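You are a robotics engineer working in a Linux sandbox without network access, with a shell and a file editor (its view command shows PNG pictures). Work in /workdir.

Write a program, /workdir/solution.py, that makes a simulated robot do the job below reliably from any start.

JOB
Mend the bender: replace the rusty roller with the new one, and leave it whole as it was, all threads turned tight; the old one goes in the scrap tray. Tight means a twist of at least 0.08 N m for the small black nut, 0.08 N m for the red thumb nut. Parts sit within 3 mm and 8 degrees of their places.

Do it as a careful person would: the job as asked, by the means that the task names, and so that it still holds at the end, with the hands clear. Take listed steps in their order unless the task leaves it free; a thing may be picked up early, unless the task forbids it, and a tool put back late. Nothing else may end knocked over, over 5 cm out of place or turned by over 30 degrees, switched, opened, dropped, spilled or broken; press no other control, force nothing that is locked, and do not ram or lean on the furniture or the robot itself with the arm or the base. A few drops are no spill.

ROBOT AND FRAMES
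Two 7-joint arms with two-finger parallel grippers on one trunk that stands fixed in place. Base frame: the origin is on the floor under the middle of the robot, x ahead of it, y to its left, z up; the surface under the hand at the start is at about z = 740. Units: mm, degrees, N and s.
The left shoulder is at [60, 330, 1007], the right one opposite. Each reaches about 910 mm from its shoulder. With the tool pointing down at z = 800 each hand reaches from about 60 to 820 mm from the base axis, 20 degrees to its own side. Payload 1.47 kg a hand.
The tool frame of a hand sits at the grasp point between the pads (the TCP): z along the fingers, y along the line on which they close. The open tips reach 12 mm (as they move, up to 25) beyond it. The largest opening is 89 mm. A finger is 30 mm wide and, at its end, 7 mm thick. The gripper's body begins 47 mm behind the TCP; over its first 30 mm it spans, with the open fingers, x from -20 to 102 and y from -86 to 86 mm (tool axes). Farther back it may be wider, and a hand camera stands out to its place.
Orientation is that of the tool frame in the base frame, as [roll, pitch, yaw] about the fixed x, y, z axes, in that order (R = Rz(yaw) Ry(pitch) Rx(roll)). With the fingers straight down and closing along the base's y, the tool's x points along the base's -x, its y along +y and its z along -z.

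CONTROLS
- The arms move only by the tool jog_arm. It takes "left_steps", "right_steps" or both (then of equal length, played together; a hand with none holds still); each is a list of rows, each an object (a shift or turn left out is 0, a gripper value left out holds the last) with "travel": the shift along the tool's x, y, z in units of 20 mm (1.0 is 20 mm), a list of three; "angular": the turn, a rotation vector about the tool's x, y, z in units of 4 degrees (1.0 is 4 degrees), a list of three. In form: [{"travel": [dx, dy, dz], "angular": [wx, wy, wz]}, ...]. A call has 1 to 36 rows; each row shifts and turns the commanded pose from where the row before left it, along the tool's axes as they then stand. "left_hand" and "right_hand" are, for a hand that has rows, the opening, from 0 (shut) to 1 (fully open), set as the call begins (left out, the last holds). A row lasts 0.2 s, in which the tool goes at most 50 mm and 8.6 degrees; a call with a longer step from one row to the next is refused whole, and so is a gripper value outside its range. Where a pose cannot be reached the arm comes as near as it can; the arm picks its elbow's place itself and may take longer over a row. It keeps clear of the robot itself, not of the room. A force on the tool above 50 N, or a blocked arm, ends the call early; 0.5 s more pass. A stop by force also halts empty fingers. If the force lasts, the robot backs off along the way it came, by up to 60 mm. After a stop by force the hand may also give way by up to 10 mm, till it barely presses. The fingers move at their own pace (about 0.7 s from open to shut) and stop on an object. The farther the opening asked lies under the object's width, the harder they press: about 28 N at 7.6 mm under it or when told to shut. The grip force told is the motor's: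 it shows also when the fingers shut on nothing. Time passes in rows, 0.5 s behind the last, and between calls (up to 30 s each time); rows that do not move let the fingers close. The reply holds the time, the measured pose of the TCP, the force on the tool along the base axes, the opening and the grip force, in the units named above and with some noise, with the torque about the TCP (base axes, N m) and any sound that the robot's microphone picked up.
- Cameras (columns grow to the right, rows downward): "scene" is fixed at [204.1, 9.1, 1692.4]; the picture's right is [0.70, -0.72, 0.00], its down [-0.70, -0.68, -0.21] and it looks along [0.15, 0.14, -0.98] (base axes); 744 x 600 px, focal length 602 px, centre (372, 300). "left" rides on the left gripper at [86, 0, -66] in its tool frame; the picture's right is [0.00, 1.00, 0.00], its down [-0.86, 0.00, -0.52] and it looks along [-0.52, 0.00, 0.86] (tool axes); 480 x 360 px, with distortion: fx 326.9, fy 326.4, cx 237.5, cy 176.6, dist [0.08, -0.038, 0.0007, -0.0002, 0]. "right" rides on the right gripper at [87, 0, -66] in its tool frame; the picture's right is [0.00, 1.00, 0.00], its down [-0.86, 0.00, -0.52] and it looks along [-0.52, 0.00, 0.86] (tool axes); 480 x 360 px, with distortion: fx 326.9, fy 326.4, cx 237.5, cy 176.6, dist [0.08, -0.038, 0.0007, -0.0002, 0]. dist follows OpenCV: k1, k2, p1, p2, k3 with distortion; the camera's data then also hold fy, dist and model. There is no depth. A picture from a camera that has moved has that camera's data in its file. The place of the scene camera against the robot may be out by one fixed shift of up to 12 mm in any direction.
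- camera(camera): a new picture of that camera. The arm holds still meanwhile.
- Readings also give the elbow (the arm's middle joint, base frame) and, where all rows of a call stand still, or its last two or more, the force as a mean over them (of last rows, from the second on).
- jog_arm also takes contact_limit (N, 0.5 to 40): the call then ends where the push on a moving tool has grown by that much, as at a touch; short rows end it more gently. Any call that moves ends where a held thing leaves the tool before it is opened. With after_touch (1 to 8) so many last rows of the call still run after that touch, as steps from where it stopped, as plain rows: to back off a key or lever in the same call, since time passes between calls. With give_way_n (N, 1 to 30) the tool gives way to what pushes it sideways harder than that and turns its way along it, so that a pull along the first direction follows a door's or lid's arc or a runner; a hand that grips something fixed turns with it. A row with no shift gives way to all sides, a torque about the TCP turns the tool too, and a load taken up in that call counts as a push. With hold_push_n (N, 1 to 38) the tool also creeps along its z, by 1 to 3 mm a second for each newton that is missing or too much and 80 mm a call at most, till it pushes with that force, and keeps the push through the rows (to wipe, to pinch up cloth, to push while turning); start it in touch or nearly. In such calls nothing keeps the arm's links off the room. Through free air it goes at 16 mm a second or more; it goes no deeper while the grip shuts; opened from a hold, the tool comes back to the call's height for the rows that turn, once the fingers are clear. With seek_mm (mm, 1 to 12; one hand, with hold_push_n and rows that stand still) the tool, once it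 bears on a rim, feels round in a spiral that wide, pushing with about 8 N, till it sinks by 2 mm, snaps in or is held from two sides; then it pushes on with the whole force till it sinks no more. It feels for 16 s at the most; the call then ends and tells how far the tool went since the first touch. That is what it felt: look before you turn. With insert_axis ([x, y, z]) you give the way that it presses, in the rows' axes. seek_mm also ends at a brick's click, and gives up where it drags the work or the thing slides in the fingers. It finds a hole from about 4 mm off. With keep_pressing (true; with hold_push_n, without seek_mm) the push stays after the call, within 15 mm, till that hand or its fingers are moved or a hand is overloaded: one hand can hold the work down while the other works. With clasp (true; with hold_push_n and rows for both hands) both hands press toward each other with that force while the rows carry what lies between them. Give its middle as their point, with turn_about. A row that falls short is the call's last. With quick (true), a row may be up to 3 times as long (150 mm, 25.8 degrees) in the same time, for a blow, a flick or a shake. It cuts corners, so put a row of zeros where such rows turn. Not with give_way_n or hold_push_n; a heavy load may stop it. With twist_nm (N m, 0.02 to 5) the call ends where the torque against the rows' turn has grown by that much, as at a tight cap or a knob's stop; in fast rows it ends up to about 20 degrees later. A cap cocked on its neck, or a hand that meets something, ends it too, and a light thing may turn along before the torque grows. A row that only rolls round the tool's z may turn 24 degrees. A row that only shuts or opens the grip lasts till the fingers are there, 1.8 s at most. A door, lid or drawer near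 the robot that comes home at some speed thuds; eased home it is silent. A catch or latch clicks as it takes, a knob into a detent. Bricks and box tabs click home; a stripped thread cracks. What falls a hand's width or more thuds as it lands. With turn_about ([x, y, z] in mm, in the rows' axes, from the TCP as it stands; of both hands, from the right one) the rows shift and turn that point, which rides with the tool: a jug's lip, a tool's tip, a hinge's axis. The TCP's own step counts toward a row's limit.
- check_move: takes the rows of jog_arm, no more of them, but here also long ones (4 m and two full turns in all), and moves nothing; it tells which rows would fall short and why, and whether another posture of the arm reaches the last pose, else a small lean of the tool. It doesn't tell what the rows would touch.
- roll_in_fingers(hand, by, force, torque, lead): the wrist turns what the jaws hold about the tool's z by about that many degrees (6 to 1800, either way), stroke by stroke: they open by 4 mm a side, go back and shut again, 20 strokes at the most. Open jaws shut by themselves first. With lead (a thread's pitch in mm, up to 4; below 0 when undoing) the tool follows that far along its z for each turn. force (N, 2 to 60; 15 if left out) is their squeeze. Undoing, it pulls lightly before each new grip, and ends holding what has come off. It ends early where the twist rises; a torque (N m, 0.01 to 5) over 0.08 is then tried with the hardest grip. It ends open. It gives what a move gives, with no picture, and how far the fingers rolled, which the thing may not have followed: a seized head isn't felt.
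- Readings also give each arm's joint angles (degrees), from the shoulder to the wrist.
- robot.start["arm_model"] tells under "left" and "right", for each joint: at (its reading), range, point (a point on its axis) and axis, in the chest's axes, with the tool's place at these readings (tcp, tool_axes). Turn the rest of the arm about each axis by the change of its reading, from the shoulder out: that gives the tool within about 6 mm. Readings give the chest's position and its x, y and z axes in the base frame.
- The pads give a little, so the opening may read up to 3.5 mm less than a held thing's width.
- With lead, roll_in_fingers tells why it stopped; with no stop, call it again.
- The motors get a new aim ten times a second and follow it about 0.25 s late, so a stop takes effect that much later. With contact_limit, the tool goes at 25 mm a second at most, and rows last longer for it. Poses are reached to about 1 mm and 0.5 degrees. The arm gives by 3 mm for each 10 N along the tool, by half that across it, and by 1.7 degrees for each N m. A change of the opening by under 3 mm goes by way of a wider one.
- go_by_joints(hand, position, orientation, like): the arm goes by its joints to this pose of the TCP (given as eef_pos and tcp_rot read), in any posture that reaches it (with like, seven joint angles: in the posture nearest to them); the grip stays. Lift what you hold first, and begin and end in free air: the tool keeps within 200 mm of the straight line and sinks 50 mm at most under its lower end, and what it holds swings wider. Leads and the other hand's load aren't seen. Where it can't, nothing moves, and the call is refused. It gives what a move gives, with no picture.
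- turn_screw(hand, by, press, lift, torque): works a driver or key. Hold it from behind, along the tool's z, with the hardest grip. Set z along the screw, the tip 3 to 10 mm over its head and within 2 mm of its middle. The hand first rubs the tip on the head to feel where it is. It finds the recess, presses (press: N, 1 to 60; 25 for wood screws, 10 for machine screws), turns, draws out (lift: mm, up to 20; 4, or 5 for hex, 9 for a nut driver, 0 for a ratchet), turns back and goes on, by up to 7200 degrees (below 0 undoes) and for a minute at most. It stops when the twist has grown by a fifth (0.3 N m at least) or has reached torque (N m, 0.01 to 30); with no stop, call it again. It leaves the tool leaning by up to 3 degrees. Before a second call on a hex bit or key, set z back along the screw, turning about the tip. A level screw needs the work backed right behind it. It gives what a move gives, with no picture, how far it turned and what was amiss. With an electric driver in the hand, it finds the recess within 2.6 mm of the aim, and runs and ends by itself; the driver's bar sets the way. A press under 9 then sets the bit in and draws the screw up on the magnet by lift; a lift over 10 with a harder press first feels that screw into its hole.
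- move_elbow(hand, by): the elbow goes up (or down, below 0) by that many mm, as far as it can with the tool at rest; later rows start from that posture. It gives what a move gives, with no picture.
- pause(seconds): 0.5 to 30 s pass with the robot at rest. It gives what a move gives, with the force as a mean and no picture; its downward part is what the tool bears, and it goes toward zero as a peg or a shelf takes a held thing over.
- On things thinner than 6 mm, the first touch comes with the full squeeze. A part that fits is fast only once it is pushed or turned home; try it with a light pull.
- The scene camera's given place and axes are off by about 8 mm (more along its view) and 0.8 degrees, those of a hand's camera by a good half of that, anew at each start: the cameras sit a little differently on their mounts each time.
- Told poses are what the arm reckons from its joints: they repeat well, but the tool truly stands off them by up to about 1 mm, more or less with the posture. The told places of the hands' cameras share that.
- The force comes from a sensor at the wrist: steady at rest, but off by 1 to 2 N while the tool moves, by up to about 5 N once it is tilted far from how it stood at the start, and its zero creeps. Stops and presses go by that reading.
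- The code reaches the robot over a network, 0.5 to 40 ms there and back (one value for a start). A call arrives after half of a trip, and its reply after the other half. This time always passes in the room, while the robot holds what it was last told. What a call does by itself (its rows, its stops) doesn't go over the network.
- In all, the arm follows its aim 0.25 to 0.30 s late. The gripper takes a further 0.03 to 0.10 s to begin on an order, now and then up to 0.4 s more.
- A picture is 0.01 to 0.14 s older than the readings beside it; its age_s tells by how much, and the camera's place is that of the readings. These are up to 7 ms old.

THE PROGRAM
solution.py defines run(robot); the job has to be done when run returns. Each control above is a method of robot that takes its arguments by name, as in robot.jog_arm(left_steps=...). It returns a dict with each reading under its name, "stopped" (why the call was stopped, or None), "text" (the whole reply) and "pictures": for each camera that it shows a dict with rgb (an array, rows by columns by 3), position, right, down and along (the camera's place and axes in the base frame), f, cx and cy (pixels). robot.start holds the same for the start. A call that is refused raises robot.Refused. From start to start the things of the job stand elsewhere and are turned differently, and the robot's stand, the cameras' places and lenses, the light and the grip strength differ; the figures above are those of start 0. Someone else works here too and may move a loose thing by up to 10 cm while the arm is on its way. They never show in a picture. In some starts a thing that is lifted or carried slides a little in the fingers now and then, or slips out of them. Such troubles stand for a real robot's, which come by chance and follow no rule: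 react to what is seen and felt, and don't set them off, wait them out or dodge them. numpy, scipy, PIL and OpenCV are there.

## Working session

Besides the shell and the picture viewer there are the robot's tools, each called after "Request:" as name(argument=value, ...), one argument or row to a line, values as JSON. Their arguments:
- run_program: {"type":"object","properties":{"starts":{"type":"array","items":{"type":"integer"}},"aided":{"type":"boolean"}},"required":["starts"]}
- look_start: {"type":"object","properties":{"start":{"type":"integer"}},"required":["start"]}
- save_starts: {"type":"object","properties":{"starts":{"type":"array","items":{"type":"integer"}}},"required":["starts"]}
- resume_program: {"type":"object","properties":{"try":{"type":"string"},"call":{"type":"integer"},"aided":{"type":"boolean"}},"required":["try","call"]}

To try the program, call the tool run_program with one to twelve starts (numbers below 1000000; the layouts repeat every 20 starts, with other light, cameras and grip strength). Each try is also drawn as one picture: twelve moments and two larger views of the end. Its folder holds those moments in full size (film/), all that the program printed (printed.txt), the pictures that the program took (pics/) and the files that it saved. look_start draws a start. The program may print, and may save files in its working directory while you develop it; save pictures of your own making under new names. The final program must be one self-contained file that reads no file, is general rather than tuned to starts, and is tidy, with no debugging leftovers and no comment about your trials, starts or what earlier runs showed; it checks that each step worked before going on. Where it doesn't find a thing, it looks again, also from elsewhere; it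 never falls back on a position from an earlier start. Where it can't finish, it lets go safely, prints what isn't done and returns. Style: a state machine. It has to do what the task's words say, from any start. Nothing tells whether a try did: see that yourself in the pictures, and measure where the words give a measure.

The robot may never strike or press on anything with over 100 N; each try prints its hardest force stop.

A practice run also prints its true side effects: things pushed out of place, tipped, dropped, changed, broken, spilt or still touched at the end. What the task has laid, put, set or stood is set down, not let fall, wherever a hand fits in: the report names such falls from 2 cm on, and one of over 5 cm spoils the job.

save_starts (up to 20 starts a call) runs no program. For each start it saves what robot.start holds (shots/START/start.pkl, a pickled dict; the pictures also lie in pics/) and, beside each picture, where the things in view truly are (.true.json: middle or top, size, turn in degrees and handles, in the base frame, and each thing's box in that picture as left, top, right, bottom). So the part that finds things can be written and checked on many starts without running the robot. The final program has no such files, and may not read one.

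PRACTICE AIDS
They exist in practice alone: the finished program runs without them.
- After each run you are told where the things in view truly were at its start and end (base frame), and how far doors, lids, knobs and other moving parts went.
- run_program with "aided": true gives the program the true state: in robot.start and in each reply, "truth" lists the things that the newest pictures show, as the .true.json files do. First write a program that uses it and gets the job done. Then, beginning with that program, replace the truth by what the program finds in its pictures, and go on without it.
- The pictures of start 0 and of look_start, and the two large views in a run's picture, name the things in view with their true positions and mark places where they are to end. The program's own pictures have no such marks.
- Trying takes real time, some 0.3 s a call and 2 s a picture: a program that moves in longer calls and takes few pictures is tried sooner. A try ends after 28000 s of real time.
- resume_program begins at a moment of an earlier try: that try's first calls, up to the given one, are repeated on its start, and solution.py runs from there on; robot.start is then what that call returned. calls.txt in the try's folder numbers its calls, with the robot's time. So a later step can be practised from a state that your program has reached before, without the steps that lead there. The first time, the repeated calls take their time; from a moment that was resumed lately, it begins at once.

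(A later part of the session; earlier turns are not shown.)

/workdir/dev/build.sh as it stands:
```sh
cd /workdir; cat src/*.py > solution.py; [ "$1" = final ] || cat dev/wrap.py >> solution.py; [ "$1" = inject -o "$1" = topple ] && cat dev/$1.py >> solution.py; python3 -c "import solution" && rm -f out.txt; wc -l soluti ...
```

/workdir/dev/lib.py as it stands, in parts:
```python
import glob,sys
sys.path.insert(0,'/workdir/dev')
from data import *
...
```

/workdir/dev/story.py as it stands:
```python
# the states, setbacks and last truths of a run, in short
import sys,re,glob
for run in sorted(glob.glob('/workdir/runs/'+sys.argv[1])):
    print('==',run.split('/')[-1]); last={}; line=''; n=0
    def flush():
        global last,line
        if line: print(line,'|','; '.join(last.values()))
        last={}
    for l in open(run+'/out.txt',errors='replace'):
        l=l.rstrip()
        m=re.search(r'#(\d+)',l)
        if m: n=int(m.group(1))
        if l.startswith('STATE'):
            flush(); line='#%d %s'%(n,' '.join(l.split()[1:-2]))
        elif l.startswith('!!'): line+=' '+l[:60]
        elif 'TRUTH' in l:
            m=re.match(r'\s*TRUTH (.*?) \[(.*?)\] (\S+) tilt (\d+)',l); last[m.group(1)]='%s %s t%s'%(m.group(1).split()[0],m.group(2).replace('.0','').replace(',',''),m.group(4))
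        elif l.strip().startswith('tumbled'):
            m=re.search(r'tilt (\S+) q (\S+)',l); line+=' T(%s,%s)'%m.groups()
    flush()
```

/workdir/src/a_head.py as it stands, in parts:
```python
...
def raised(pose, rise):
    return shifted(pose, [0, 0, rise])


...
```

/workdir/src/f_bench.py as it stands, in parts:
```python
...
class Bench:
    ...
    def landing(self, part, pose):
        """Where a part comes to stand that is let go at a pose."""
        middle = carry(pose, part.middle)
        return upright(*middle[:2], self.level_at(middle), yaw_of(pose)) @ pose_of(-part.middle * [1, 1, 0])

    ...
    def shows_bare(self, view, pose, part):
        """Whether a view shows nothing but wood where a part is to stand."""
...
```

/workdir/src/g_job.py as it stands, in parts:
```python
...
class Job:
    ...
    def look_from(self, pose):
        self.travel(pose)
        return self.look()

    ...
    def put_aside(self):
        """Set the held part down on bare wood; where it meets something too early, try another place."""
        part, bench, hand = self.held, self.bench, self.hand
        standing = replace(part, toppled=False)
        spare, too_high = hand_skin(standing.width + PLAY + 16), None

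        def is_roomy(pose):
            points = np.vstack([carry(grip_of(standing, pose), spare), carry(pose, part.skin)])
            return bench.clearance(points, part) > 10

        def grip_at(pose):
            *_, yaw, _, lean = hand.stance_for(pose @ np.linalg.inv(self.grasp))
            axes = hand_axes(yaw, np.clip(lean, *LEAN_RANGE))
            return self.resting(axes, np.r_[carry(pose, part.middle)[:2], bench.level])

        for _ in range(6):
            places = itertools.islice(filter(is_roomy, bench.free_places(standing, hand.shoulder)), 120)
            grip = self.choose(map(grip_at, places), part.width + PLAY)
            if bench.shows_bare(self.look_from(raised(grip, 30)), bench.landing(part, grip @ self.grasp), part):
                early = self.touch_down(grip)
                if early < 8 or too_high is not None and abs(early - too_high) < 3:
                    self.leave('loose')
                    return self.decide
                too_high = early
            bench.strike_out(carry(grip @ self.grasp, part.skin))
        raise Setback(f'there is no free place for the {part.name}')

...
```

View /workdir/v/sheet.png

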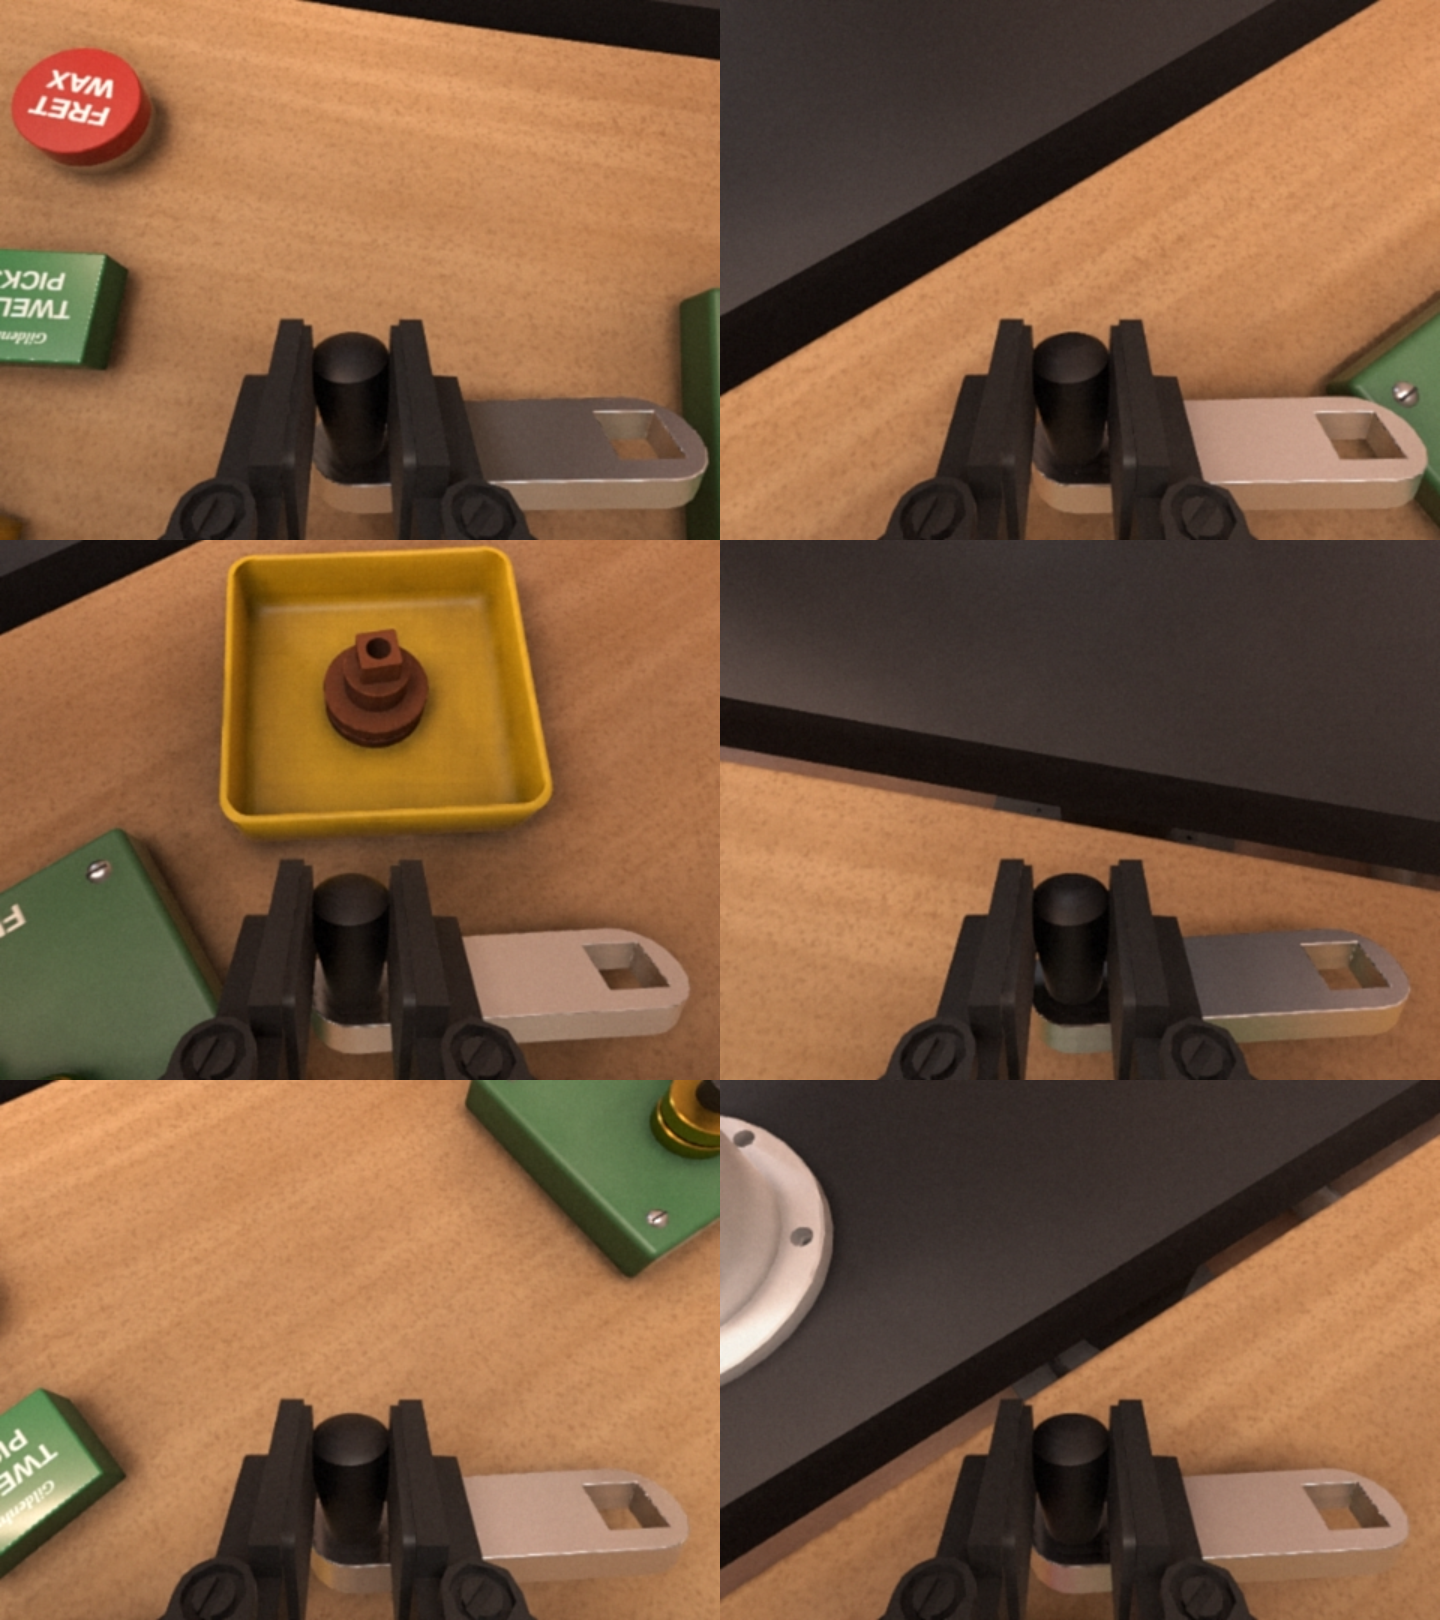

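```bash
cd /workdir && cat > /tmp/p1.py <<'E'
import sys
sys.path.insert(0,'/workdir/dev'); from sub import sub
sub('g',"""            if bench.shows_bare(self.look_from(raised(grip, 30)), bench.landing(part, grip @ self.grasp), part):
""","""            view = self.look_from(raised(grip, 30))
            if part.toppled or bench.shows_bare(view, bench.landing(part, grip @ self.grasp), part):
""")
E
python3 /tmp/p1.py && cat dev/topple.py && sh dev/build.sh topple
```

```text
# ======================= development fault injection (not part of the final program)
import random
_TOPPLE = {'red thumb nut': 0.4, 'crank': 1.0, 'rusty roller': 0.7, 'new roller': 1.0}
_decide = Job.decide
def _toppling(j):
    s = j.robot
    if 'rng' not in s.__dict__:
        s.rng = random.Random(int(np.asarray(s.start['pictures']['scene']['rgb']).sum())); s.done = set()
    part, b, h = j.held, j.bench, j.hand
    if part and part.name in _TOPPLE and part.name not in s.done:
        s.done.add(part.name)
        if s.rng.random() < _TOPPLE[part.name]:
            s.state = 'topple'; _log('!! INJECT', part.name, 'topple')
            tilt = {'red thumb nut': s.rng.uniform(75, 105), 'crank': s.rng.uniform(80, 100)}.get(part.name, s.rng.uniform(90, 105))
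            def poses():
                for p in itertools.islice(b.free_places(b.spacer, h.shoulder), 0, 2000, 4):
                    if b.clearance(p[None, :3, 3] + [0, 0, 10], part) > 55:
                        for yaw, sgn in itertools.product((-180, -140, -220, -90, -100), (1, -1)):
                            ax = hand_axes(yaw + 90) @ turn('x', sgn * tilt) if part is b.crank else hand_axes(yaw, tilt)
                            g = j.resting(ax, p[:3, 3] + [0, 0, 8])
                            yield g
            try:
                g = j.choose(itertools.islice(poses(), 200))
                j.travel(raised(g, 60)); h.move(g, shift=4, contact_limit=4)
                h.grip(part.width + 30); h.jog([{}] * 4); h.grip(0)
                s.note(s.r.camera(camera='scene'))
                h.move(raised(h.aim, 60)); h.move(np.r_[h.stance[:4] + [0, 0, 40, 0], 0, 0])
            except Setback as e:
                _log('!! topple failed', e)
                if h.holds(part): return j.recover
            raise Setback('toppled')
    return _decide(j)
_toppling.__name__ = 'decide'
Job.decide = _toppling
1767 solution.py
```

Request:
run_program(
  starts=[9,18,0,6,10,16],
  aided=true,
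)

```text
start 9: the program ran to its end; ended at 1688 s after 496 calls; force stops 0; side effects: none; picture: runs/027_start9/film.png
truly, at the start (base frame, mm): new roller middle [333.0, -187.0, 758.0], turned 58.0 degrees; brass guide roller middle [376.0, 53.0, 767.0], turned -90.0 degrees; brass guide roller middle [376.0, -13.0, 767.0], turned -90.0 degrees; crank middle [353.0, -14.0, 805.0], turned -90.0 degrees; white spacer middle [353.0, 20.0, 802.0], turned -90.0 degrees; small black nut middle [376.0, 53.0, 779.0], turned -90.0 degrees; small black nut middle [376.0, -13.0, 779.0], turned -90.0 degrees; red thumb nut middle [353.0, 20.0, 813.0], turned -90.0 degrees; rusty roller middle [353.0, 20.0, 778.0], turned -90.0 degrees; scrap top [307.0, 208.0, 744.0], turned -121.0 degrees; bender leaflet middle [621.0, 116.0, 873.0], turned -91.0 degrees; scrap tray middle [307.0, 208.0, 754.0], turned -121.0 degrees; pick carton middle [353.0, -290.0, 749.0], turned -82.0 degrees; knob carton middle [433.0, -300.0, 752.0], turned -96.0 degrees; wax tin middle [273.0, -300.0, 749.0], turned -90.0 degrees; pickup carton middle [518.0, -290.0, 753.0], turned -86.0 degrees
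truly, at the end (base frame, mm): new roller middle [328.0, -196.0, 758.0], turned 48.0 degrees; brass guide roller middle [376.0, 53.0, 767.0], turned -90.0 degrees; brass guide roller middle [376.0, -13.0, 767.0], turned -90.0 degrees; crank middle [369.0, -128.0, 751.0], turned -102.0 degrees; white spacer middle [460.0, -27.0, 745.0], turned 58.0 degrees; small black nut middle [376.0, 53.0, 779.0], turned -90.0 degrees; small black nut middle [376.0, -13.0, 779.0], turned -90.0 degrees; red thumb nut middle [461.0, 20.0, 747.0], turned 0.0 degrees; rusty roller middle [461.0, 42.0, 760.0], turned -90.0 degrees; scrap top [307.0, 208.0, 744.0], turned -121.0 degrees; scrap tray middle [307.0, 208.0, 754.0], turned -121.0 degrees; bender leaflet middle [621.0, 116.0, 873.0], turned -91.0 degrees; pick carton middle [353.0, -290.0, 749.0], turned -82.0 degrees; wax tin middle [273.0, -300.0, 749.0], turned -90.0 degrees; knob carton middle [433.0, -300.0, 752.0], turned -96.0 degrees; pickup carton middle [518.0, -290.0, 753.0], turned -86.0 degrees
truly, parts that move: blue card box inner wall turns from 90 (shut) to 0 (open) degrees: 0 at the start, 0 to 0 on the way, 0 at the end; blue card box left front ear turns from 90 (shut) to 0 (open) degrees: -0 at the start, -0 to -0 on the way, -0 at the end; blue card box wall top turns from 90 (shut) to 0 (open) degrees: 0 at the start, 0 to 0 on the way, 0 at the end; blue card box front wall turns from 90 (shut) to 0 (open) degrees: -0 at the start, -0 to -0 on the way, -0 at the end
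decide: toppled
no close view from one side: no clear pose of the hand is in reach
search: the crank is not to be seen
no close view from one side: the arm fell short
Not done: the new roller is not on the post; the crank is not on the post; the white spacer is not on the post

start 18: the program ran to its end; ended at 1836 s after 673 calls; force stops 0; side effects: none; picture: runs/027_start18/film.png
truly, at the start (base frame, mm): new roller middle [501.0, -9.0, 758.0], turned -2.0 degrees; brass guide roller middle [376.0, 53.0, 767.0], turned -90.0 degrees; brass guide roller middle [376.0, -13.0, 767.0], turned -90.0 degrees; crank middle [353.0, -15.0, 805.0], turned -90.0 degrees; white spacer middle [353.0, 20.0, 802.0], turned -90.0 degrees; small black nut middle [376.0, 53.0, 779.0], turned -90.0 degrees; small black nut middle [376.0, -13.0, 779.0], turned -90.0 degrees; red thumb nut middle [353.0, 20.0, 813.0], turned -90.0 degrees; rusty roller middle [353.0, 20.0, 778.0], turned -90.0 degrees; scrap top [397.0, 221.0, 744.0], turned -87.0 degrees; scrap tray middle [397.0, 221.0, 754.0], turned -87.0 degrees; knob carton middle [433.0, -300.0, 752.0], turned -96.0 degrees; pickup carton middle [518.0, -290.0, 753.0], turned -86.0 degrees; bender leaflet middle [640.0, 91.0, 873.0], turned -89.0 degrees
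truly, at the end (base frame, mm): new roller middle [502.0, -28.0, 759.0], turned -47.0 degrees; brass guide roller middle [376.0, 53.0, 767.0], turned -90.0 degrees; brass guide roller middle [376.0, -13.0, 767.0], turned -90.0 degrees; crank middle [344.0, -216.0, 751.0], turned 102.0 degrees; white spacer middle [448.0, 19.0, 745.0], turned 131.0 degrees; small black nut middle [376.0, 53.0, 779.0], turned -90.0 degrees; small black nut middle [376.0, -13.0, 779.0], turned -90.0 degrees; red thumb nut middle [469.0, 121.0, 746.0], turned -82.0 degrees; rusty roller middle [398.0, 222.0, 762.0], turned -121.0 degrees; scrap top [397.0, 221.0, 744.0], turned -87.0 degrees; scrap tray middle [397.0, 221.0, 754.0], turned -87.0 degrees; bender leaflet middle [640.0, 91.0, 873.0], turned -89.0 degrees; pick carton middle [353.0, -292.0, 749.0], turned -84.0 degrees; knob carton middle [433.0, -300.0, 752.0], turned -96.0 degrees; pickup carton middle [522.0, -286.0, 753.0], turned -86.0 degrees
truly, parts that move: blue card box inner wall turns from 90 (shut) to 0 (open) degrees: 0 at the start, 0 to 0 on the way, 0 at the end; blue card box wall top turns from 90 (shut) to 0 (open) degrees: 0 at the start, 0 to 0 on the way, 0 at the end; blue card box left front ear turns from 90 (shut) to 0 (open) degrees: -0 at the start, -0 to -0 on the way, -0 at the end; blue card box front wall turns from 90 (shut) to 0 (open) degrees: -0 at the start, -0 to -0 on the way, -0 at the end
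decide: toppled
search: the crank is not to be seen
take: the fingers did not get round the new roller
search: the new roller is not to be seen
no close view from one side: no clear pose of the hand is in reach
Not done: the new roller is not on the post; the crank is not on the post; the white spacer is not on the post

start 0: the program ran to its end; ended at 1134 s after 530 calls; force stops 0; side effects: none; picture: runs/027_start0/film.png
truly, at the start (base frame, mm): new roller middle [392.0, -86.0, 758.0], turned -131.0 degrees; brass guide roller middle [426.0, 103.0, 767.0], turned -90.0 degrees; brass guide roller middle [426.0, 37.0, 767.0], turned -90.0 degrees; crank middle [403.0, 35.0, 805.0], turned -90.0 degrees; white spacer middle [403.0, 70.0, 802.0], turned -90.0 degrees; small black nut middle [426.0, 103.0, 779.0], turned -90.0 degrees; small black nut middle [426.0, 37.0, 779.0], turned -90.0 degrees; red thumb nut middle [403.0, 70.0, 813.0], turned -90.0 degrees; rusty roller middle [403.0, 70.0, 778.0], turned -90.0 degrees; scrap top [349.0, 266.0, 744.0], turned -125.0 degrees; scrap tray middle [349.0, 266.0, 754.0], turned -125.0 degrees; pick carton middle [403.0, -240.0, 749.0], turned -82.0 degrees; knob carton middle [483.0, -250.0, 752.0], turned -96.0 degrees; pickup carton middle [568.0, -240.0, 753.0], turned -86.0 degrees; wax tin middle [323.0, -250.0, 749.0], turned -90.0 degrees; bender leaflet middle [700.0, 191.0, 873.0], turned -84.0 degrees
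truly, at the end (base frame, mm): new roller middle [403.0, 70.0, 778.0], turned 0.0 degrees; brass guide roller middle [426.0, 103.0, 767.0], turned -90.0 degrees; brass guide roller middle [426.0, 37.0, 767.0], turned -90.0 degrees; crank middle [403.0, 35.0, 805.0], turned -90.0 degrees; white spacer middle [403.0, 70.0, 802.0], turned 53.0 degrees; small black nut middle [426.0, 103.0, 779.0], turned -90.0 degrees; small black nut middle [426.0, 37.0, 779.0], turned -90.0 degrees; red thumb nut middle [403.0, 70.0, 813.0], turned 93.0 degrees; rusty roller middle [349.0, 267.0, 762.0], turned -116.0 degrees; scrap top [349.0, 266.0, 744.0], turned -125.0 degrees; scrap tray middle [349.0, 266.0, 754.0], turned -125.0 degrees; bender leaflet middle [700.0, 191.0, 873.0], turned -84.0 degrees
truly, parts that move: blue card box inner wall turns from 90 (shut) to 0 (open) degrees: 0 at the start, 0 to 0 on the way, 0 at the end; blue card box wall top turns from 90 (shut) to 0 (open) degrees: 0 at the start, 0 to 0 on the way, 0 at the end; blue card box left front ear turns from 90 (shut) to 0 (open) degrees: -0 at the start, -0 to -0 on the way, -0 at the end; blue card box left side turns from 90 (shut) to 0 (open) degrees: -0 at the start, -0 to -0 on the way, -0 at the end; blue card box front wall turns from 90 (shut) to 0 (open) degrees: -0 at the start, -0 to -0 on the way, -0 at the end
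decide: toppled
take: the fingers did not get round the new roller
start_thread: the thumb nut slides over its thread, so it is face down
The bender is mended and the rusty roller is in the scrap tray.

start 6: the program ran to its end; ended at 1596 s after 752 calls; force stops 0; side effects: none; picture: runs/027_start6/film.png
truly, at the start (base frame, mm): new roller middle [335.0, -51.0, 758.0], turned -62.0 degrees; brass guide roller middle [376.0, 153.0, 767.0], turned -90.0 degrees; brass guide roller middle [376.0, 87.0, 767.0], turned -90.0 degrees; crank middle [353.0, 86.0, 805.0], turned -90.0 degrees; white spacer middle [353.0, 120.0, 802.0], turned -90.0 degrees; small black nut middle [376.0, 153.0, 779.0], turned -90.0 degrees; small black nut middle [376.0, 87.0, 779.0], turned -90.0 degrees; red thumb nut middle [353.0, 120.0, 813.0], turned -90.0 degrees; rusty roller middle [353.0, 120.0, 778.0], turned -90.0 degrees; scrap top [376.0, 305.0, 744.0], turned -109.0 degrees; scrap tray middle [376.0, 305.0, 754.0], turned -109.0 degrees; pick carton middle [353.0, -190.0, 749.0], turned -82.0 degrees; knob carton middle [433.0, -200.0, 752.0], turned -96.0 degrees; pickup carton middle [518.0, -190.0, 753.0], turned -86.0 degrees; wax tin middle [273.0, -200.0, 749.0], turned -90.0 degrees; bender leaflet middle [660.0, 194.0, 873.0], turned -92.0 degrees
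truly, at the end (base frame, mm): new roller middle [510.0, 56.0, 760.0], turned -52.0 degrees; brass guide roller middle [376.0, 153.0, 767.0], turned -90.0 degrees; brass guide roller middle [376.0, 87.0, 767.0], turned -90.0 degrees; crank middle [531.0, 65.0, 760.0], turned -62.0 degrees; white spacer middle [469.0, 83.0, 745.0], turned 58.0 degrees; small black nut middle [376.0, 153.0, 779.0], turned -90.0 degrees; small black nut middle [376.0, 87.0, 779.0], turned -90.0 degrees; red thumb nut middle [472.0, 117.0, 746.0], turned -90.0 degrees; rusty roller middle [377.0, 306.0, 762.0], turned 153.0 degrees; scrap top [376.0, 305.0, 744.0], turned -109.0 degrees; scrap tray middle [376.0, 305.0, 754.0], turned -109.0 degrees; bender leaflet middle [661.0, 194.0, 873.0], turned -92.0 degrees; pick carton middle [353.0, -190.0, 749.0], turned -82.0 degrees; wax tin middle [273.0, -200.0, 749.0], turned -90.0 degrees; knob carton middle [433.0, -200.0, 752.0], turned -96.0 degrees; pickup carton middle [509.0, -189.0, 753.0], turned -77.0 degrees
truly, parts that move: blue card box inner wall turns from 90 (shut) to 0 (open) degrees: 0 at the start, 0 to 0 on the way, 0 at the end; blue card box wall top turns from 90 (shut) to 0 (open) degrees: 0 at the start, 0 to 0 on the way, 0 at the end; blue card box front wall turns from 90 (shut) to 0 (open) degrees: -0 at the start, -0 to -0 on the way, -0 at the end; blue card box left front ear turns from 90 (shut) to 0 (open) degrees: -0 at the start, -0 to -0 on the way, -0 at the end; blue card box left side turns from 90 (shut) to 0 (open) degrees: -0 at the start, -0 to -0 on the way, -0 at the end; blue card box right front ear turns from 90 (shut) to 0 (open) degrees: -0 at the start, -0 to -0 on the way, -0 at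 the end
decide: toppled
take: the fingers did not get round the new roller
search: the new roller is not to be seen
no close view from one side: the arm fell short
search: the arm fell short
no close view from one side: no clear pose of the hand is in reach
Not done: the new roller is not on the post; the crank is not on the post; the white spacer is not on the post

start 10: the program ran to its end; ended at 553 s after 261 calls; force stops 0; side effects: fb rusty was dropped, not set down; picture: runs/027_start10/film.png
truly, at the start (base frame, mm): new roller middle [553.0, 51.0, 758.0], turned -75.0 degrees; brass guide roller middle [476.0, 53.0, 767.0], turned -90.0 degrees; brass guide roller middle [476.0, -13.0, 767.0], turned -90.0 degrees; crank middle [453.0, -14.0, 805.0], turned -90.0 degrees; white spacer middle [453.0, 20.0, 802.0], turned -90.0 degrees; small black nut middle [476.0, 53.0, 779.0], turned -90.0 degrees; small black nut middle [476.0, -13.0, 779.0], turned -90.0 degrees; red thumb nut middle [453.0, 20.0, 813.0], turned -90.0 degrees; rusty roller middle [453.0, 20.0, 778.0], turned -90.0 degrees; scrap top [456.0, 249.0, 744.0], turned -109.0 degrees; scrap tray middle [456.0, 249.0, 754.0], turned -109.0 degrees; wax tin middle [373.0, -300.0, 749.0], turned -90.0 degrees; bender leaflet middle [719.0, 161.0, 873.0], turned -98.0 degrees; pick carton middle [453.0, -290.0, 749.0], turned -82.0 degrees; knob carton middle [533.0, -300.0, 752.0], turned -96.0 degrees
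truly, at the end (base frame, mm): new roller middle [553.0, 51.0, 758.0], turned -75.0 degrees; brass guide roller middle [476.0, 53.0, 767.0], turned -90.0 degrees; brass guide roller middle [476.0, -13.0, 767.0], turned -90.0 degrees; crank middle [733.0, -80.0, 760.0], turned -169.0 degrees; white spacer middle [460.0, -123.0, 745.0], turned -21.0 degrees; small black nut middle [476.0, 53.0, 779.0], turned -90.0 degrees; small black nut middle [476.0, -13.0, 779.0], turned -90.0 degrees; red thumb nut middle [433.0, -146.0, 746.0], turned 36.0 degrees; rusty roller middle [649.0, -79.0, 758.0], turned 152.0 degrees; scrap top [456.0, 249.0, 744.0], turned -109.0 degrees; scrap tray middle [456.0, 249.0, 754.0], turned -109.0 degrees; bender leaflet middle [719.0, 161.0, 873.0], turned -98.0 degrees; pick carton middle [453.0, -290.0, 749.0], turned -82.0 degrees; knob carton middle [533.0, -300.0, 752.0], turned -96.0 degrees; pickup carton middle [625.0, -288.0, 753.0], turned -84.0 degrees
truly, parts that move: blue card box inner wall turns from 90 (shut) to 0 (open) degrees: 0 at the start, 0 to 0 on the way, 0 at the end; blue card box wall top turns from 90 (shut) to 0 (open) degrees: 0 at the start, 0 to 0 on the way, 0 at the end
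decide: toppled
search: the rusty roller is not to be seen
Not done: the new roller is not on the post; the crank is not on the post; the white spacer is not on the post

start 16: the program ran to its end; ended at 522 s after 295 calls; force stops 0; side effects: none; picture: runs/027_start16/film.png
truly, at the start (base frame, mm): new roller middle [288.0, -41.0, 758.0], turned 117.0 degrees; brass guide roller middle [376.0, 103.0, 767.0], turned -90.0 degrees; brass guide roller middle [376.0, 37.0, 767.0], turned -90.0 degrees; crank middle [353.0, 36.0, 805.0], turned -90.0 degrees; small black nut middle [376.0, 103.0, 779.0], turned -90.0 degrees; small black nut middle [376.0, 37.0, 779.0], turned -90.0 degrees; red thumb nut middle [353.0, 70.0, 813.0], turned -90.0 degrees; rusty roller middle [353.0, 70.0, 778.0], turned -90.0 degrees; scrap top [364.0, 298.0, 744.0], turned -99.0 degrees; scrap tray middle [364.0, 298.0, 754.0], turned -99.0 degrees; bender leaflet middle [676.0, 216.0, 873.0], turned -100.0 degrees; pick carton middle [353.0, -240.0, 749.0], turned -82.0 degrees; knob carton middle [433.0, -250.0, 752.0], turned -96.0 degrees; pickup carton middle [518.0, -240.0, 753.0], turned -86.0 degrees; wax tin middle [273.0, -250.0, 749.0], turned -90.0 degrees
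truly, at the end (base frame, mm): new roller middle [478.0, -29.0, 758.0], turned 38.0 degrees; brass guide roller middle [376.0, 103.0, 767.0], turned -90.0 degrees; brass guide roller middle [376.0, 37.0, 767.0], turned -90.0 degrees; crank middle [347.0, -85.0, 760.0], turned -80.0 degrees; white spacer middle [459.0, 92.0, 745.0], turned 1.0 degrees; small black nut middle [376.0, 103.0, 779.0], turned -90.0 degrees; small black nut middle [376.0, 37.0, 779.0], turned -90.0 degrees; red thumb nut middle [471.0, 46.0, 746.0], turned 90.0 degrees; rusty roller middle [364.0, 299.0, 762.0], turned -116.0 degrees; scrap top [364.0, 298.0, 744.0], turned -99.0 degrees; knob carton middle [433.0, -250.0, 752.0], turned -96.0 degrees; pickup carton middle [518.0, -240.0, 753.0], turned -86.0 degrees; wax tin middle [273.0, -250.0, 749.0], turned -90.0 degrees; blue card box inner wall middle [403.0, -371.0, 741.0], turned to 0.0 degrees (shut 90.0, open 0.0); blue card box wall top middle [403.0, -400.0, 741.0], turned to 0.0 degrees (shut 90.0, open 0.0); blue card box front wall middle [403.0, -430.0, 741.0], turned to -0.0 degrees (shut 90.0, open 0.0)
truly, parts that move: blue card box inner wall turns from 90 (shut) to 0 (open) degrees: 0 at the start, 0 to 0 on the way, 0 at the end; blue card box wall top turns from 90 (shut) to 0 (open) degrees: 0 at the start, 0 to 0 on the way, 0 at the end; blue card box front wall turns from 90 (shut) to 0 (open) degrees: -0 at the start, -0 to -0 on the way, -0 at the end
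decide: toppled
recover: the hand does not get clear of the table
Not done: the new roller is not on the post; the crank is not on the post; the white spacer is not on the post
```

```bash
cd /workdir && for s in 16 10 6 9 18; do python3 dev/story.py 027_start$s | cut -c1-260 | awk 'NR>7' | uniq -f1 | head -34; done
```

```text
#53 unscrew red thumb nut | white 353 70 802 t3; red 353 70 824 t1
#64 lift red thumb nut !! INJECT red thumb nut topple !! decide: toppled | red 471 46 746 t180
#73 recover red thumb nut | 
#77 search red thumb nut | 
#88 take white spacer | 
#95 lift white spacer | white 353 70 837 t2
#96 put_aside white spacer | white 459 93 745 t2
#105 take crank | 
#113 lift crank !! INJECT crank topple !! decide: toppled | crank 347 -85 760 t0
#122 recover crank | 
#126 search crank | 
#137 take rusty roller | 
#144 lift rusty roller !! INJECT rusty roller topple !! decide: toppled | rusty 473 -14 758 t0
#154 recover rusty roller | 
#158 search rusty roller | 
#169 take rusty roller | 
#176 lift rusty roller | rusty 473 -13 771 t0
#177 scrap rusty roller | rusty 364 299 762 t0
#187 tighten_guides None | 
#202 take new roller | 
#211 lift new roller !! INJECT new roller topple !! decide: toppled | new 478 -29 758 t0
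#223 recover new roller !! recover: the hand does not get clear of the table | 
#288 give_up new roller !! Not done: the new roller is not on the post; the crank is | 
#52 unscrew red thumb nut | white 453 20 802 t4; red 453 20 824 t1
#63 lift red thumb nut !! INJECT red thumb nut topple !! decide: toppled | red 433 -146 746 t180
#76 recover red thumb nut | 
#81 search red thumb nut | 
#92 take white spacer | 
#99 lift white spacer | white 454 21 838 t2
#100 put_aside white spacer | white 460 -123 745 t2
#110 take crank | 
#119 lift crank !! INJECT crank topple !! decide: toppled | crank 679 -76 761 t0; pickup 625 -288 753 t0
#128 recover crank | 
#132 search crank T(0.9,0.74) | 
#145 take rusty roller | 
#152 lift rusty roller !! INJECT rusty roller topple !! decide: toppled | rusty 649 -79 758 t0; crank 733 -80 760 t0
#161 recover rusty roller | 
#165 search rusty roller !! search: the rusty roller is not to be seen | 
#193 recover rusty roller | 
#196 search rusty roller !! search: the rusty roller is not to be seen | 
#224 recover rusty roller | 
#227 search rusty roller | 
#255 give_up rusty roller !! Not done: the new roller is not on the post; the crank is | 
#53 unscrew red thumb nut | white 353 120 802 t4; red 353 120 824 t1
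#64 lift red thumb nut | red 354 120 838 t1
#65 put_aside red thumb nut | red 472 117 747 t1
#74 take white spacer | 
#82 lift white spacer | white 354 120 837 t4
#83 put_aside white spacer | white 472 81 745 t0
#92 take crank | 
#100 lift crank !! INJECT crank topple !! decide: toppled | crank 517 49 760 t0; white 469 83 745 t0; pickup 522 -184 753 t0
#110 recover crank | 
#114 search crank | 
#125 take rusty roller | 
#132 lift rusty roller !! INJECT rusty roller topple !! decide: toppled | rusty 488 22 758 t0
#141 recover rusty roller | 
#145 search rusty roller | 
#156 take rusty roller | 
#163 lift rusty roller | rusty 488 21 770 t0
#164 scrap rusty roller | rusty 377 306 762 t0
#174 tighten_guides None | 
#189 take new roller | 
#198 lift new roller !! INJECT new roller topple !! decide: toppled | new 510 56 760 t89; crank 531 65 760 t0
#208 recover new roller | 
#212 search new roller T(44.9,0.20) T(49.5,0.41) | 
#232 take new roller !! take: the fingers did not get round the new roller | 
#239 recover new roller | 
#243 search new roller T(120.9,0.39) | 
#254 take new roller !! take: the fingers did not get round the new roller | 
#260 recover new roller | 
#264 search new roller T(120.8,0.40) | 
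#275 take new roller !! take: the fingers did not get round the new roller | pickup 517 -185 753 t0
#282 recover new roller | 
#286 search new roller T(31.4,0.34) T(117.1,0.33) T(28.7,0.17) T(122.1,0.19) T(123.7,0.15) T(123.0,0.27) T(124.2,0.25) T(118.1,0.29) T(121.7,0.10) T(116.3,0.14) !! search: the new roller is not to be seen | box 739 -501 873 t0
#378 recover new roller | 
#381 search new roller T(40.4,0.37) T(119.3,0.28) T(49.5,0.38) | 
#414 search crank | 
#51 unscrew red thumb nut | white 353 20 802 t4; red 353 20 824 t1
#63 lift red thumb nut | red 353 20 838 t2
#64 put_aside red thumb nut | red 461 20 747 t1
#73 take white spacer | 
#83 lift white spacer | white 354 21 837 t2
#84 put_aside white spacer | white 460 -27 745 t2
#93 take crank | 
#103 lift crank !! INJECT crank topple !! decide: toppled | crank 370 -128 752 t96; new 328 -196 758 t0
#113 recover crank | 
#118 search crank T(14.4,0.14) T(102.2,0.23) T(97.8,0.34) T(12.0,0.08) T(50.7,0.10) T(97.5,0.12) T(39.5,0.14) T(99.2,0.22) !! no close view from one side: no clear pose of the hand is T(98.0,0.26) T(43.4,0.19) T(39.8,0.04) T(94.9,0.24) T(98.4,0.28) T(30.3,0.05
#239 recover crank | 
#242 search crank T(102.5,0.25) T(97.4,0.37) T(18.7,0.14) T(44.4,0.16) T(44.0,0.09) T(101.9,0.07) !! no close view from one side: the arm fell short !! no close view from one side: no clear pose of the hand is T(99.3,0.27) T(108.7,0.19) !! no close view from o
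#377 recover crank | 
#380 search crank T(102.5,0.25) T(95.7,0.41) | 
#397 take rusty roller | 
#404 lift rusty roller !! INJECT rusty roller topple !! decide: toppled | rusty 472 58 755 t120
#413 recover rusty roller | 
#417 search rusty roller T(121.6,0.57) | 
#428 take rusty roller | 
#435 lift rusty roller | rusty 472 57 767 t120
#436 put_aside rusty roller | rusty 461 42 760 t89
#445 search rusty roller T(112.7,0.30) T(118.4,0.29) T(115.8,0.30) | 
#492 give_up rusty roller !! Not done: the new roller is not on the post; the crank is | 
#51 unscrew red thumb nut | white 353 20 802 t4; red 353 20 825 t2
#62 lift red thumb nut !! INJECT red thumb nut topple !! decide: toppled | red 469 121 746 t0
#75 recover red thumb nut | 
#79 search red thumb nut | 
#90 take white spacer | 
#97 lift white spacer | white 353 20 838 t3
#98 put_aside white spacer | white 448 19 745 t0
#107 take crank | 
#117 lift crank !! INJECT crank topple !! decide: toppled | crank 344 -216 751 t98
#126 recover crank | 
#130 search crank T(100.4,0.40) | pick 353 -292 749 t0
#141 take rusty roller | 
#148 lift rusty roller !! INJECT rusty roller topple !! decide: toppled | rusty 407 -94 758 t0
#161 recover rusty roller | 
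#165 search rusty roller | 
#176 take rusty roller | 
#183 lift rusty roller | rusty 407 -94 770 t0
#184 scrap rusty roller | rusty 398 222 762 t0
#194 search crank T(14.4,0.27) T(98.1,0.46) | 
#212 tighten_guides None | 
#225 take new roller | 
#233 lift new roller !! INJECT new roller topple !! decide: toppled | new 502 -28 759 t90
#245 recover new roller | 
#249 search new roller T(29.2,0.39) | 
#260 search crank T(97.0,0.35) T(89.8,0.36) T(99.9,0.09) T(97.7,0.05) T(82.7,0.10) T(13.8,0.15) T(10.9,0.05) T(15.2,0.14) T(95.0,0.31) T(12.8,0.23) T(27.4,0.12) T(97.1,0.35) T(29.7,0.07) T(13.2,0.20) T(37.5,0.13) T(12.4,0.08) T(104.1,0.34) T(11.1,0.15) T(14.9,
#413 recover crank | 
#416 search crank T(98.2,0.45) | 
#427 take new roller !! take: the fingers did not get round the new roller | pickup 522 -286 753 t0
#434 recover new roller | 
#438 search new roller T(44.5,0.41) | 
#449 take new roller !! take: the fingers did not get round the new roller | 
#455 recover new roller | 
#459 search new roller T(46.3,0.35) T(48.2,0.26) T(120.1,0.17) T(45.9,0.38) T(114.6,0.07) T(120.9,0.22) T(122.1,0.07) T(119.1,0.21) T(122.5,0.07) !! search: the new roller is not to be seen | 
#545 recover new roller | 
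```

```bash
cd /workdir && grep -n "INJECT new" -A48 runs/027_start16/out.txt | sed -e 's/  */ /g' | cut -c1-260 | grep -v TRUTH | head -40; cat dev/wrap.py | head -70
```

```text
272:!! INJECT new roller topple
273- #214 jog_ 3 t459 [288.2 -41.8 849. -64. -0. -0.2] F [-0.5, 0.2, -1.6] Mz 0.01 op 14.1 J7 -67.7 
275- #215 jog_ 18 t463 [ 425.3 -68.7 871. -139.9 -0.1 91. ] F [-1.8, 0.8, -2.2] Mz -0.25 op 14.1 J7 -172.7 
277- #216 jog_ 36 t464 [ 426. -70.1 870.6 -140.9 -0.1 90.9] F [-1.5, 0.7, -2.3] Mz -0.22 op 14.1 J7 -175.4 {'contact_limit': 4} ['right hand out of reach, approached as far as the arm can: row 1 (row 1: joint 5, 7 at its end (1 is at the shoulder); short by 2.
279- #217 jog_ 12 t465 [ 426.9 -70.4 869.9 -141. -0.1 90.9] F [-1.6, 0.9, -2.0] Mz -0.25 op 14.1 J7 -175.2 {'contact_limit': 4} ['right hand out of reach, approached as far as the arm can: row 1 (row 1: joint 5, 7 at its end (1 is at the shoulder); short by 2.
280- #218 jog_ 1 t466 [ 426.9 -71. 870.7 -141. -0.1 90.9] F [-1.9, 1.0, -0.6] Mz -0.29 op 43.7 J7 -175.3 {'right_hand': 0.5} 
282- #219 jog_ 4 t467 [ 426.8 -71. 870.7 -140.9 -0.1 90.9] F [-1.7, 0.9, -0.6] Mz -0.26 op 43.7 J7 -175.3 
283- #220 jog_ 1 t468 [ 426.9 -71. 870.7 -140.9 -0.1 90.9] F [-1.5, 0.9, -0.5] Mz -0.24 op 0.0 J7 -175.3 {'right_hand': 0.0} 
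284- #221 jog_ 36 t469 [ 427.2 -71.5 870.6 -141.7 0.3 90.8] F [-1.5, 1.0, -0.4] Mz -0.26 op 0.0 J7 -175.2 ['right hand out of reach, approached as far as the arm can: row 1 (row 1: joint 5, 7 at its end (1 is at the shoulder); short by 1.0 mm and 7.0 degrees)'
285- #222 jog_ 12 t470 [ 428.4 -72.1 870.5 -141.6 0.3 90.8] F [-1.8, 1.2, -0.6] Mz -0.31 op 0.0 J7 -175.1 ['right hand out of reach, approached as far as the arm can: row 1 (row 1: joint 5, 7 at its end (1 is at the shoulder); short by 1.0 mm and 7.0 degrees)'
286- #223 jog_ 13 t471 [ 427.8 -72. 874.4 -141.8 0.5 82.4] F [-1.2, 0.9, -0.2] Mz -0.21 op 0.0 J7 -175.4 ['right hand out of reach, approached as far as the arm can: row 2 (row 2: joint 5, 7 at its end (1 is at the shoulder); short by 3.0 mm and 6.0 degrees)']
287-!! decide: toppled
288-STATE recover new roller cpu 20
289- #224 jog_ 1 t472 [ 427.7 -72.1 875.2 -141.8 0.5 82.5] F [-1.6, 0.8, -0.6] Mz -0.24 op 28.1 J7 -175.6 {'right_hand': 0.32} 
290- #225 jog_ 36 t473 [ 427.8 -72.6 875.2 -142.6 0.5 82.5] F [-1.5, 1.0, -0.4] Mz -0.25 op 28.1 J7 -176.1 ['right hand out of reach, approached as far as the arm can: row 1 (row 1: joint 5, 7 at its end (1 is at the shoulder); short by 4.0 mm and 7.0 degrees)
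291- #226 jog_ 12 t474 [ 428.6 -74.2 875.4 -142.7 0.5 82.5] F [-1.5, 0.8, -0.2] Mz -0.24 op 28.1 J7 -175.5 ['right hand out of reach, approached as far as the arm can: row 1 (row 1: joint 5, 7 at its end (1 is at the shoulder); short by 4.0 mm and 7.0 degrees)
292- #227 jog_ 36 t474 [ 429.6 -74.2 876.3 -142.6 0.5 82.5] F [-1.4, 0.9, -0.7] Mz -0.23 op 28.1 J7 -175.7 {'contact_limit': 5} ['right hand out of reach, approached as far as the arm can: row 1 (row 1: joint 5, 7 at its end (1 is at the shoulder); short by 5.
293- #228 jog_ 14 t475 [ 429.9 -75.5 876.1 -143.1 0.5 82.5] F [-1.7, 0.9, -0.6] Mz -0.26 op 28.1 J7 -176.0 {'contact_limit': 5} ['right hand out of reach, approached as far as the arm can: row 1 (row 1: joint 5, 7 at its end (1 is at the shoulder); short by 5.
294-!! recover: the hand does not get clear of the table
295-STATE recover new roller cpu 20
296- #229 jog_ 36 t476 [ 430.9 -76. 876.2 -143.5 1.1 82.2] F [-1.7, 0.7, -0.7] Mz -0.23 op 28.1 J7 -175.7 ['right hand out of reach, approached as far as the arm can: row 1 (row 1: joint 5, 7 at its end (1 is at the shoulder); short by 4.0 mm and 7.0 degrees)'
297- #230 jog_ 12 t477 [ 431.4 -77.2 877.2 -143.5 1.1 82.2] F [-1.6, 0.7, -0.6] Mz -0.23 op 28.1 J7 -176.2 ['right hand out of reach, approached as far as the arm can: row 1 (row 1: joint 5, 7 at its end (1 is at the shoulder); short by 4.0 mm and 7.0 degrees)
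298- #231 jog_ 36 t477 [ 431.8 -78.2 877.4 -144.1 1.2 82.2] F [-1.5, 0.6, -0.6] Mz -0.21 op 28.1 J7 -175.8 {'contact_limit': 5} ['right hand out of reach, approached as far as the arm can: row 1 (row 1: joint 5, 7 at its end (1 is at the shoulder); short by 5.
299- #232 jog_ 14 t478 [ 432.7 -78.7 877.9 -144. 1.1 82.2] F [-1.9, 0.6, -0.4] Mz -0.23 op 28.1 J7 -176.2 {'contact_limit': 5} ['right hand out of reach, approached as far as the arm can: row 1 (row 1: joint 5, 7 at its end (1 is at the shoulder); short by 5.0
300-!! recover: the hand does not get clear of the table
301-STATE recover new roller cpu 20
302- #233 jog_ 36 t479 [ 432.5 -79.8 878.2 -144.1 1.2 82.2] F [-1.8, 0.9, -0.3] Mz -0.26 op 28.1 J7 -176.5 ['right hand out of reach, approached as far as the arm can: row 1 (row 1: joint 5, 7 at its end (1 is at the shoulder); short by 4.0 mm and 7.0 degrees)
303- #234 jog_ 12 t480 [ 433.1 -80.6 878.5 -144.8 1.5 82.7] F [-1.8, 0.4, -0.6] Mz -0.2 op 28.1 J7 -175.3 ['right hand out of reach, approached as far as the arm can: row 1 (row 1: joint 5, 7 at its end (1 is at the shoulder); short by 4.0 mm and 7.0 degrees)'
304- #235 jog_ 36 t480 [ 433.9 -81.2 879. -145.1 2. 82.4] F [-1.6, 0.5, -0.3] Mz -0.21 op 28.1 J7 -175.9 {'contact_limit': 5} ['right hand out of reach, approached as far as the arm can: row 1 (row 1: joint 5, 7 at its end (1 is at the shoulder); short by 5.0 
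305- #236 jog_ 14 t481 [ 434.4 -81.7 879. -145. 1.9 82.4] F [-1.7, 0.5, -0.7] Mz -0.22 op 28.1 J7 -175.3 {'contact_limit': 5} ['right hand out of reach, approached as far as the arm can: row 1 (row 1: joint 5, 7 at its end (1 is at the shoulder); short by 5.0 
306-!! recover: the hand does not get clear of the table
307-STATE recover new roller cpu 20
308- #237 jog_ 36 t482 [ 435.3 -83.2 879.2 -145.6 1.9 82.4] F [-1.6, 1.1, -0.6] Mz -0.28 op 28.1 J7 -175.5 ['right hand out of reach, approached as far as the arm can: row 1 (row 1: joint 5, 7 at its end (1 is at the shoulder); short by 4.0 mm and 7.0 degrees)
309- #238 jog_ 12 t483 [ 435.9 -84.6 879.4 -145.5 1.9 82.4] F [-1.6, 0.8, -0.4] Mz -0.23 op 28.1 J7 -175.5 ['right hand out of reach, approached as far as the arm can: row 1 (row 1: joint 5, 7 at its end (1 is at the shoulder); short by 4.0 mm and 7.0 degrees)
310- #239 jog_ 36 t484 [ 435.8 -84.9 879.5 -145.6 1.9 82.4] F [-1.8, 0.4, -0.5] Mz -0.2 op 28.1 J7 -175.5 {'contact_limit': 5} ['right hand out of reach, approached as far as the arm can: row 1 (row 1: joint 5, 7 at its end (1 is at the shoulder); short by 5.0
311- #240 jog_ 15 t484 [ 436.3 -86.3 879.4 -146.4 2.5 82.2] F [-1.5, 0.6, -0.4] Mz -0.21 op 28.1 J7 -175.3 {'contact_limit': 5} ['right hand out of reach, approached as far as the arm can: row 1 (row 1: joint 5, 7 at its end (1 is at the shoulder); short by 5.
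312-!! recover: the hand does not get clear of the table
313-STATE recover new roller cpu 20
314- #241 jog_ 36 t485 [ 437.7 -86.5 880.3 -146.4 2.5 82.3] F [-1.6, 0.8, -0.8] Mz -0.23 op 28.1 J7 -176.4 ['right hand out of reach, approached as far as the arm can: row 1 (row 1: joint 5, 7 at its end (1 is at the shoulder); short by 4.0 mm and 7.0 degrees)
315- #242 jog_ 12 t486 [ 438. -87.7 879.9 -146.4 2.5 82.2] F [-1.9, 0.6, -0.5] Mz -0.24 op 28.1 J7 -175.3 ['right hand out of reach, approached as far as the arm can: row 1 (row 1: joint 5, 7 at its end (1 is at the shoulder); short by 4.0 mm and 7.0 degrees)'


# ======================= development wrapper (not part of the final program)
import builtins, pickle, time, traceback
_out = open('out.txt', 'w')
def _log(*a): builtins.print(*a, file=_out, flush=True)
_seen = set()
def print(*a):
    _log('!!', *a); t = str(' '.join(map(str, a)))[:110]
    if t[:30] not in _seen: _seen.add(t[:30]); builtins.print(t)
np.set_printoptions(precision=2, suppress=True, linewidth=200)
class _Spy:
    def __init__(s, robot):
        s.r = robot; s.start = robot.start; s.Refused = robot.Refused; s.last = robot.start; s.log = []; s.T = {}; s.state = ''; s.n = 0; s.job = None
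        s.note(robot.start)
    def note(s, r):
        for t in r.get('truth', []):
            o = s.T.get(t['name'])
            if 'centre' in t and 'yaw' in t and not any(k in t['name'] for k in ('blue', 'black', 'brass')):
                if o and (np.abs(np.subtract(o['centre'], t['centre'])).max() > 1 or abs(o['yaw'] - t['yaw']) > 2 or abs(o['tilt'] - t['tilt']) > 2):
                    _log('      TRUTH', t['name'], t['centre'], t['yaw'], 'tilt', t['tilt'], t['foot_top_z'])
                    s.T[t['name']] = t
                elif not o: s.T[t['name']] = t
    def __getattr__(s, name):
        def call(**kw):
            r = getattr(s.r, name)(**kw); s.n += 1
            if name == 'camera':
                j = s.job
                belief = {t.name: (t.place, None if t.pose is None else t.pose.copy()) for t in j.bench.things}
                belief.update(mount=j.mount.copy(), wood=j.wood, level=j.bench.level, grasp=None if j.grasp is None else j.grasp.copy(), held=j.held and j.held.name)
                s.log.append((s.state, kw['camera'], r, {k: v for k, v in s.last.items() if k not in ('pictures', 'truth', 'arm_model')}, belief))
                _log('   #%d pic %d' % (s.n, len(s.log) - 1))
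            elif name != 'check_move':
                s.last = r
                h = kw.get('hand') or ('left' if 'left_steps' in kw else 'right')
                opts = {k: (round(v, 2) if isinstance(v, float) else v) for k, v in kw.items() if not k.endswith('steps') and k not in ('hand', 'position', 'orientation', 'like')}
                rpy = r[h + '_tcp_rot']; st = stance_of(pose_of(r[h + '_eef_pos'], Rotation.from_euler('xyz', rpy, degrees=True).as_matrix()), -130)
                extra = [l for l in r['text'].split('\n') if any(k in l for k in ('leant', 'ound', 'short', 'rolled', 'out of'))]
                _log('   #%d %s %s t%.0f' % (s.n, name[:4], len(kw.get(h + '_steps', [])), r['time_s']), st.round(1), 'F', r[h + '_force'], 'Mz', r[h + '_moment'][2], 'op', r[h + '_opening'], 'J7', r[h + '_joint angles'][6], opts or '', (r['stopped'] or '')[:75], extra or '')
            elif 'short' in r['text']: _log('   #%d check' % s.n, r['text'][-110:])
            s.note(r)
            return r
        return call
def _trace(cls, name, show=None):
    f = getattr(cls, name)
    def g(self, *a, **k):
        if show is None:
            self.robot.state = name; _log('STATE', name, self.part and self.part.name, 'cpu %.0f' % time.process_time())
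            try: return f(self, *a, **k)
            except (Setback, self.robot.Refused): raise
            except Exception: _log(traceback.format_exc()); raise
        r = f(self, *a, **k); _log('     ', name, show(self, a, r)); return r
    g.__name__ = name
    setattr(cls, name, g)
def _p(p): return '%s yaw %.1f tilt %.1f' % (p[:3, 3], yaw_of(p), tilt_of(p))
for _n in 'park_left_arm find_bender survey measure_bender recover search take lift unscrew put_aside scrap tighten_guides put_on leave_on_post start_thread screw_on inspect withdraw give_up turn_crank stand_up'.split():
    if hasattr(Job, _n): _trace(Job, _n)
_trace(Job, 'seen_on_post', lambda s, a, r: '%s %s q %.2f' % (a[1].name, _p(r[0]), r[1]))
_trace(Job, 'seen_in_hand', lambda s, a, r: '%s %s (was %s) q %.2f' % (s.held.name, r[0][:3, 3], s.grasp[:3, 3], r[1]))
_trace(Job, 'look_at_post', lambda s, a, r: _p(s.bench.bender.pose))
def _spy_fn(name, show):
    f = globals()[name]
    def g(*a, **k):
        r = f(*a, **k)
        if traceback.extract_stack(limit=2)[0].name != '<listcomp>' and traceback.extract_stack(limit=2)[0].name != 'sightings': _log('     ', name, show(a, r))
        return r
    globals()[name] = g
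_spy_fn('settle', lambda a, r: '%s %s q %.2f' % (a[1].name, _p(r[0]), r[1]))
_spy_fn('sightings', lambda a, r: a[1].name + ' ' + '; '.join('%s q %.2f' % (p[:3, 3].round(), q) for p, q in r[:4]))
_spy_fn('tumbled', lambda a, r: '%s %s q %.2f' % (a[1].name, _p(r[0]), r[1]))
```

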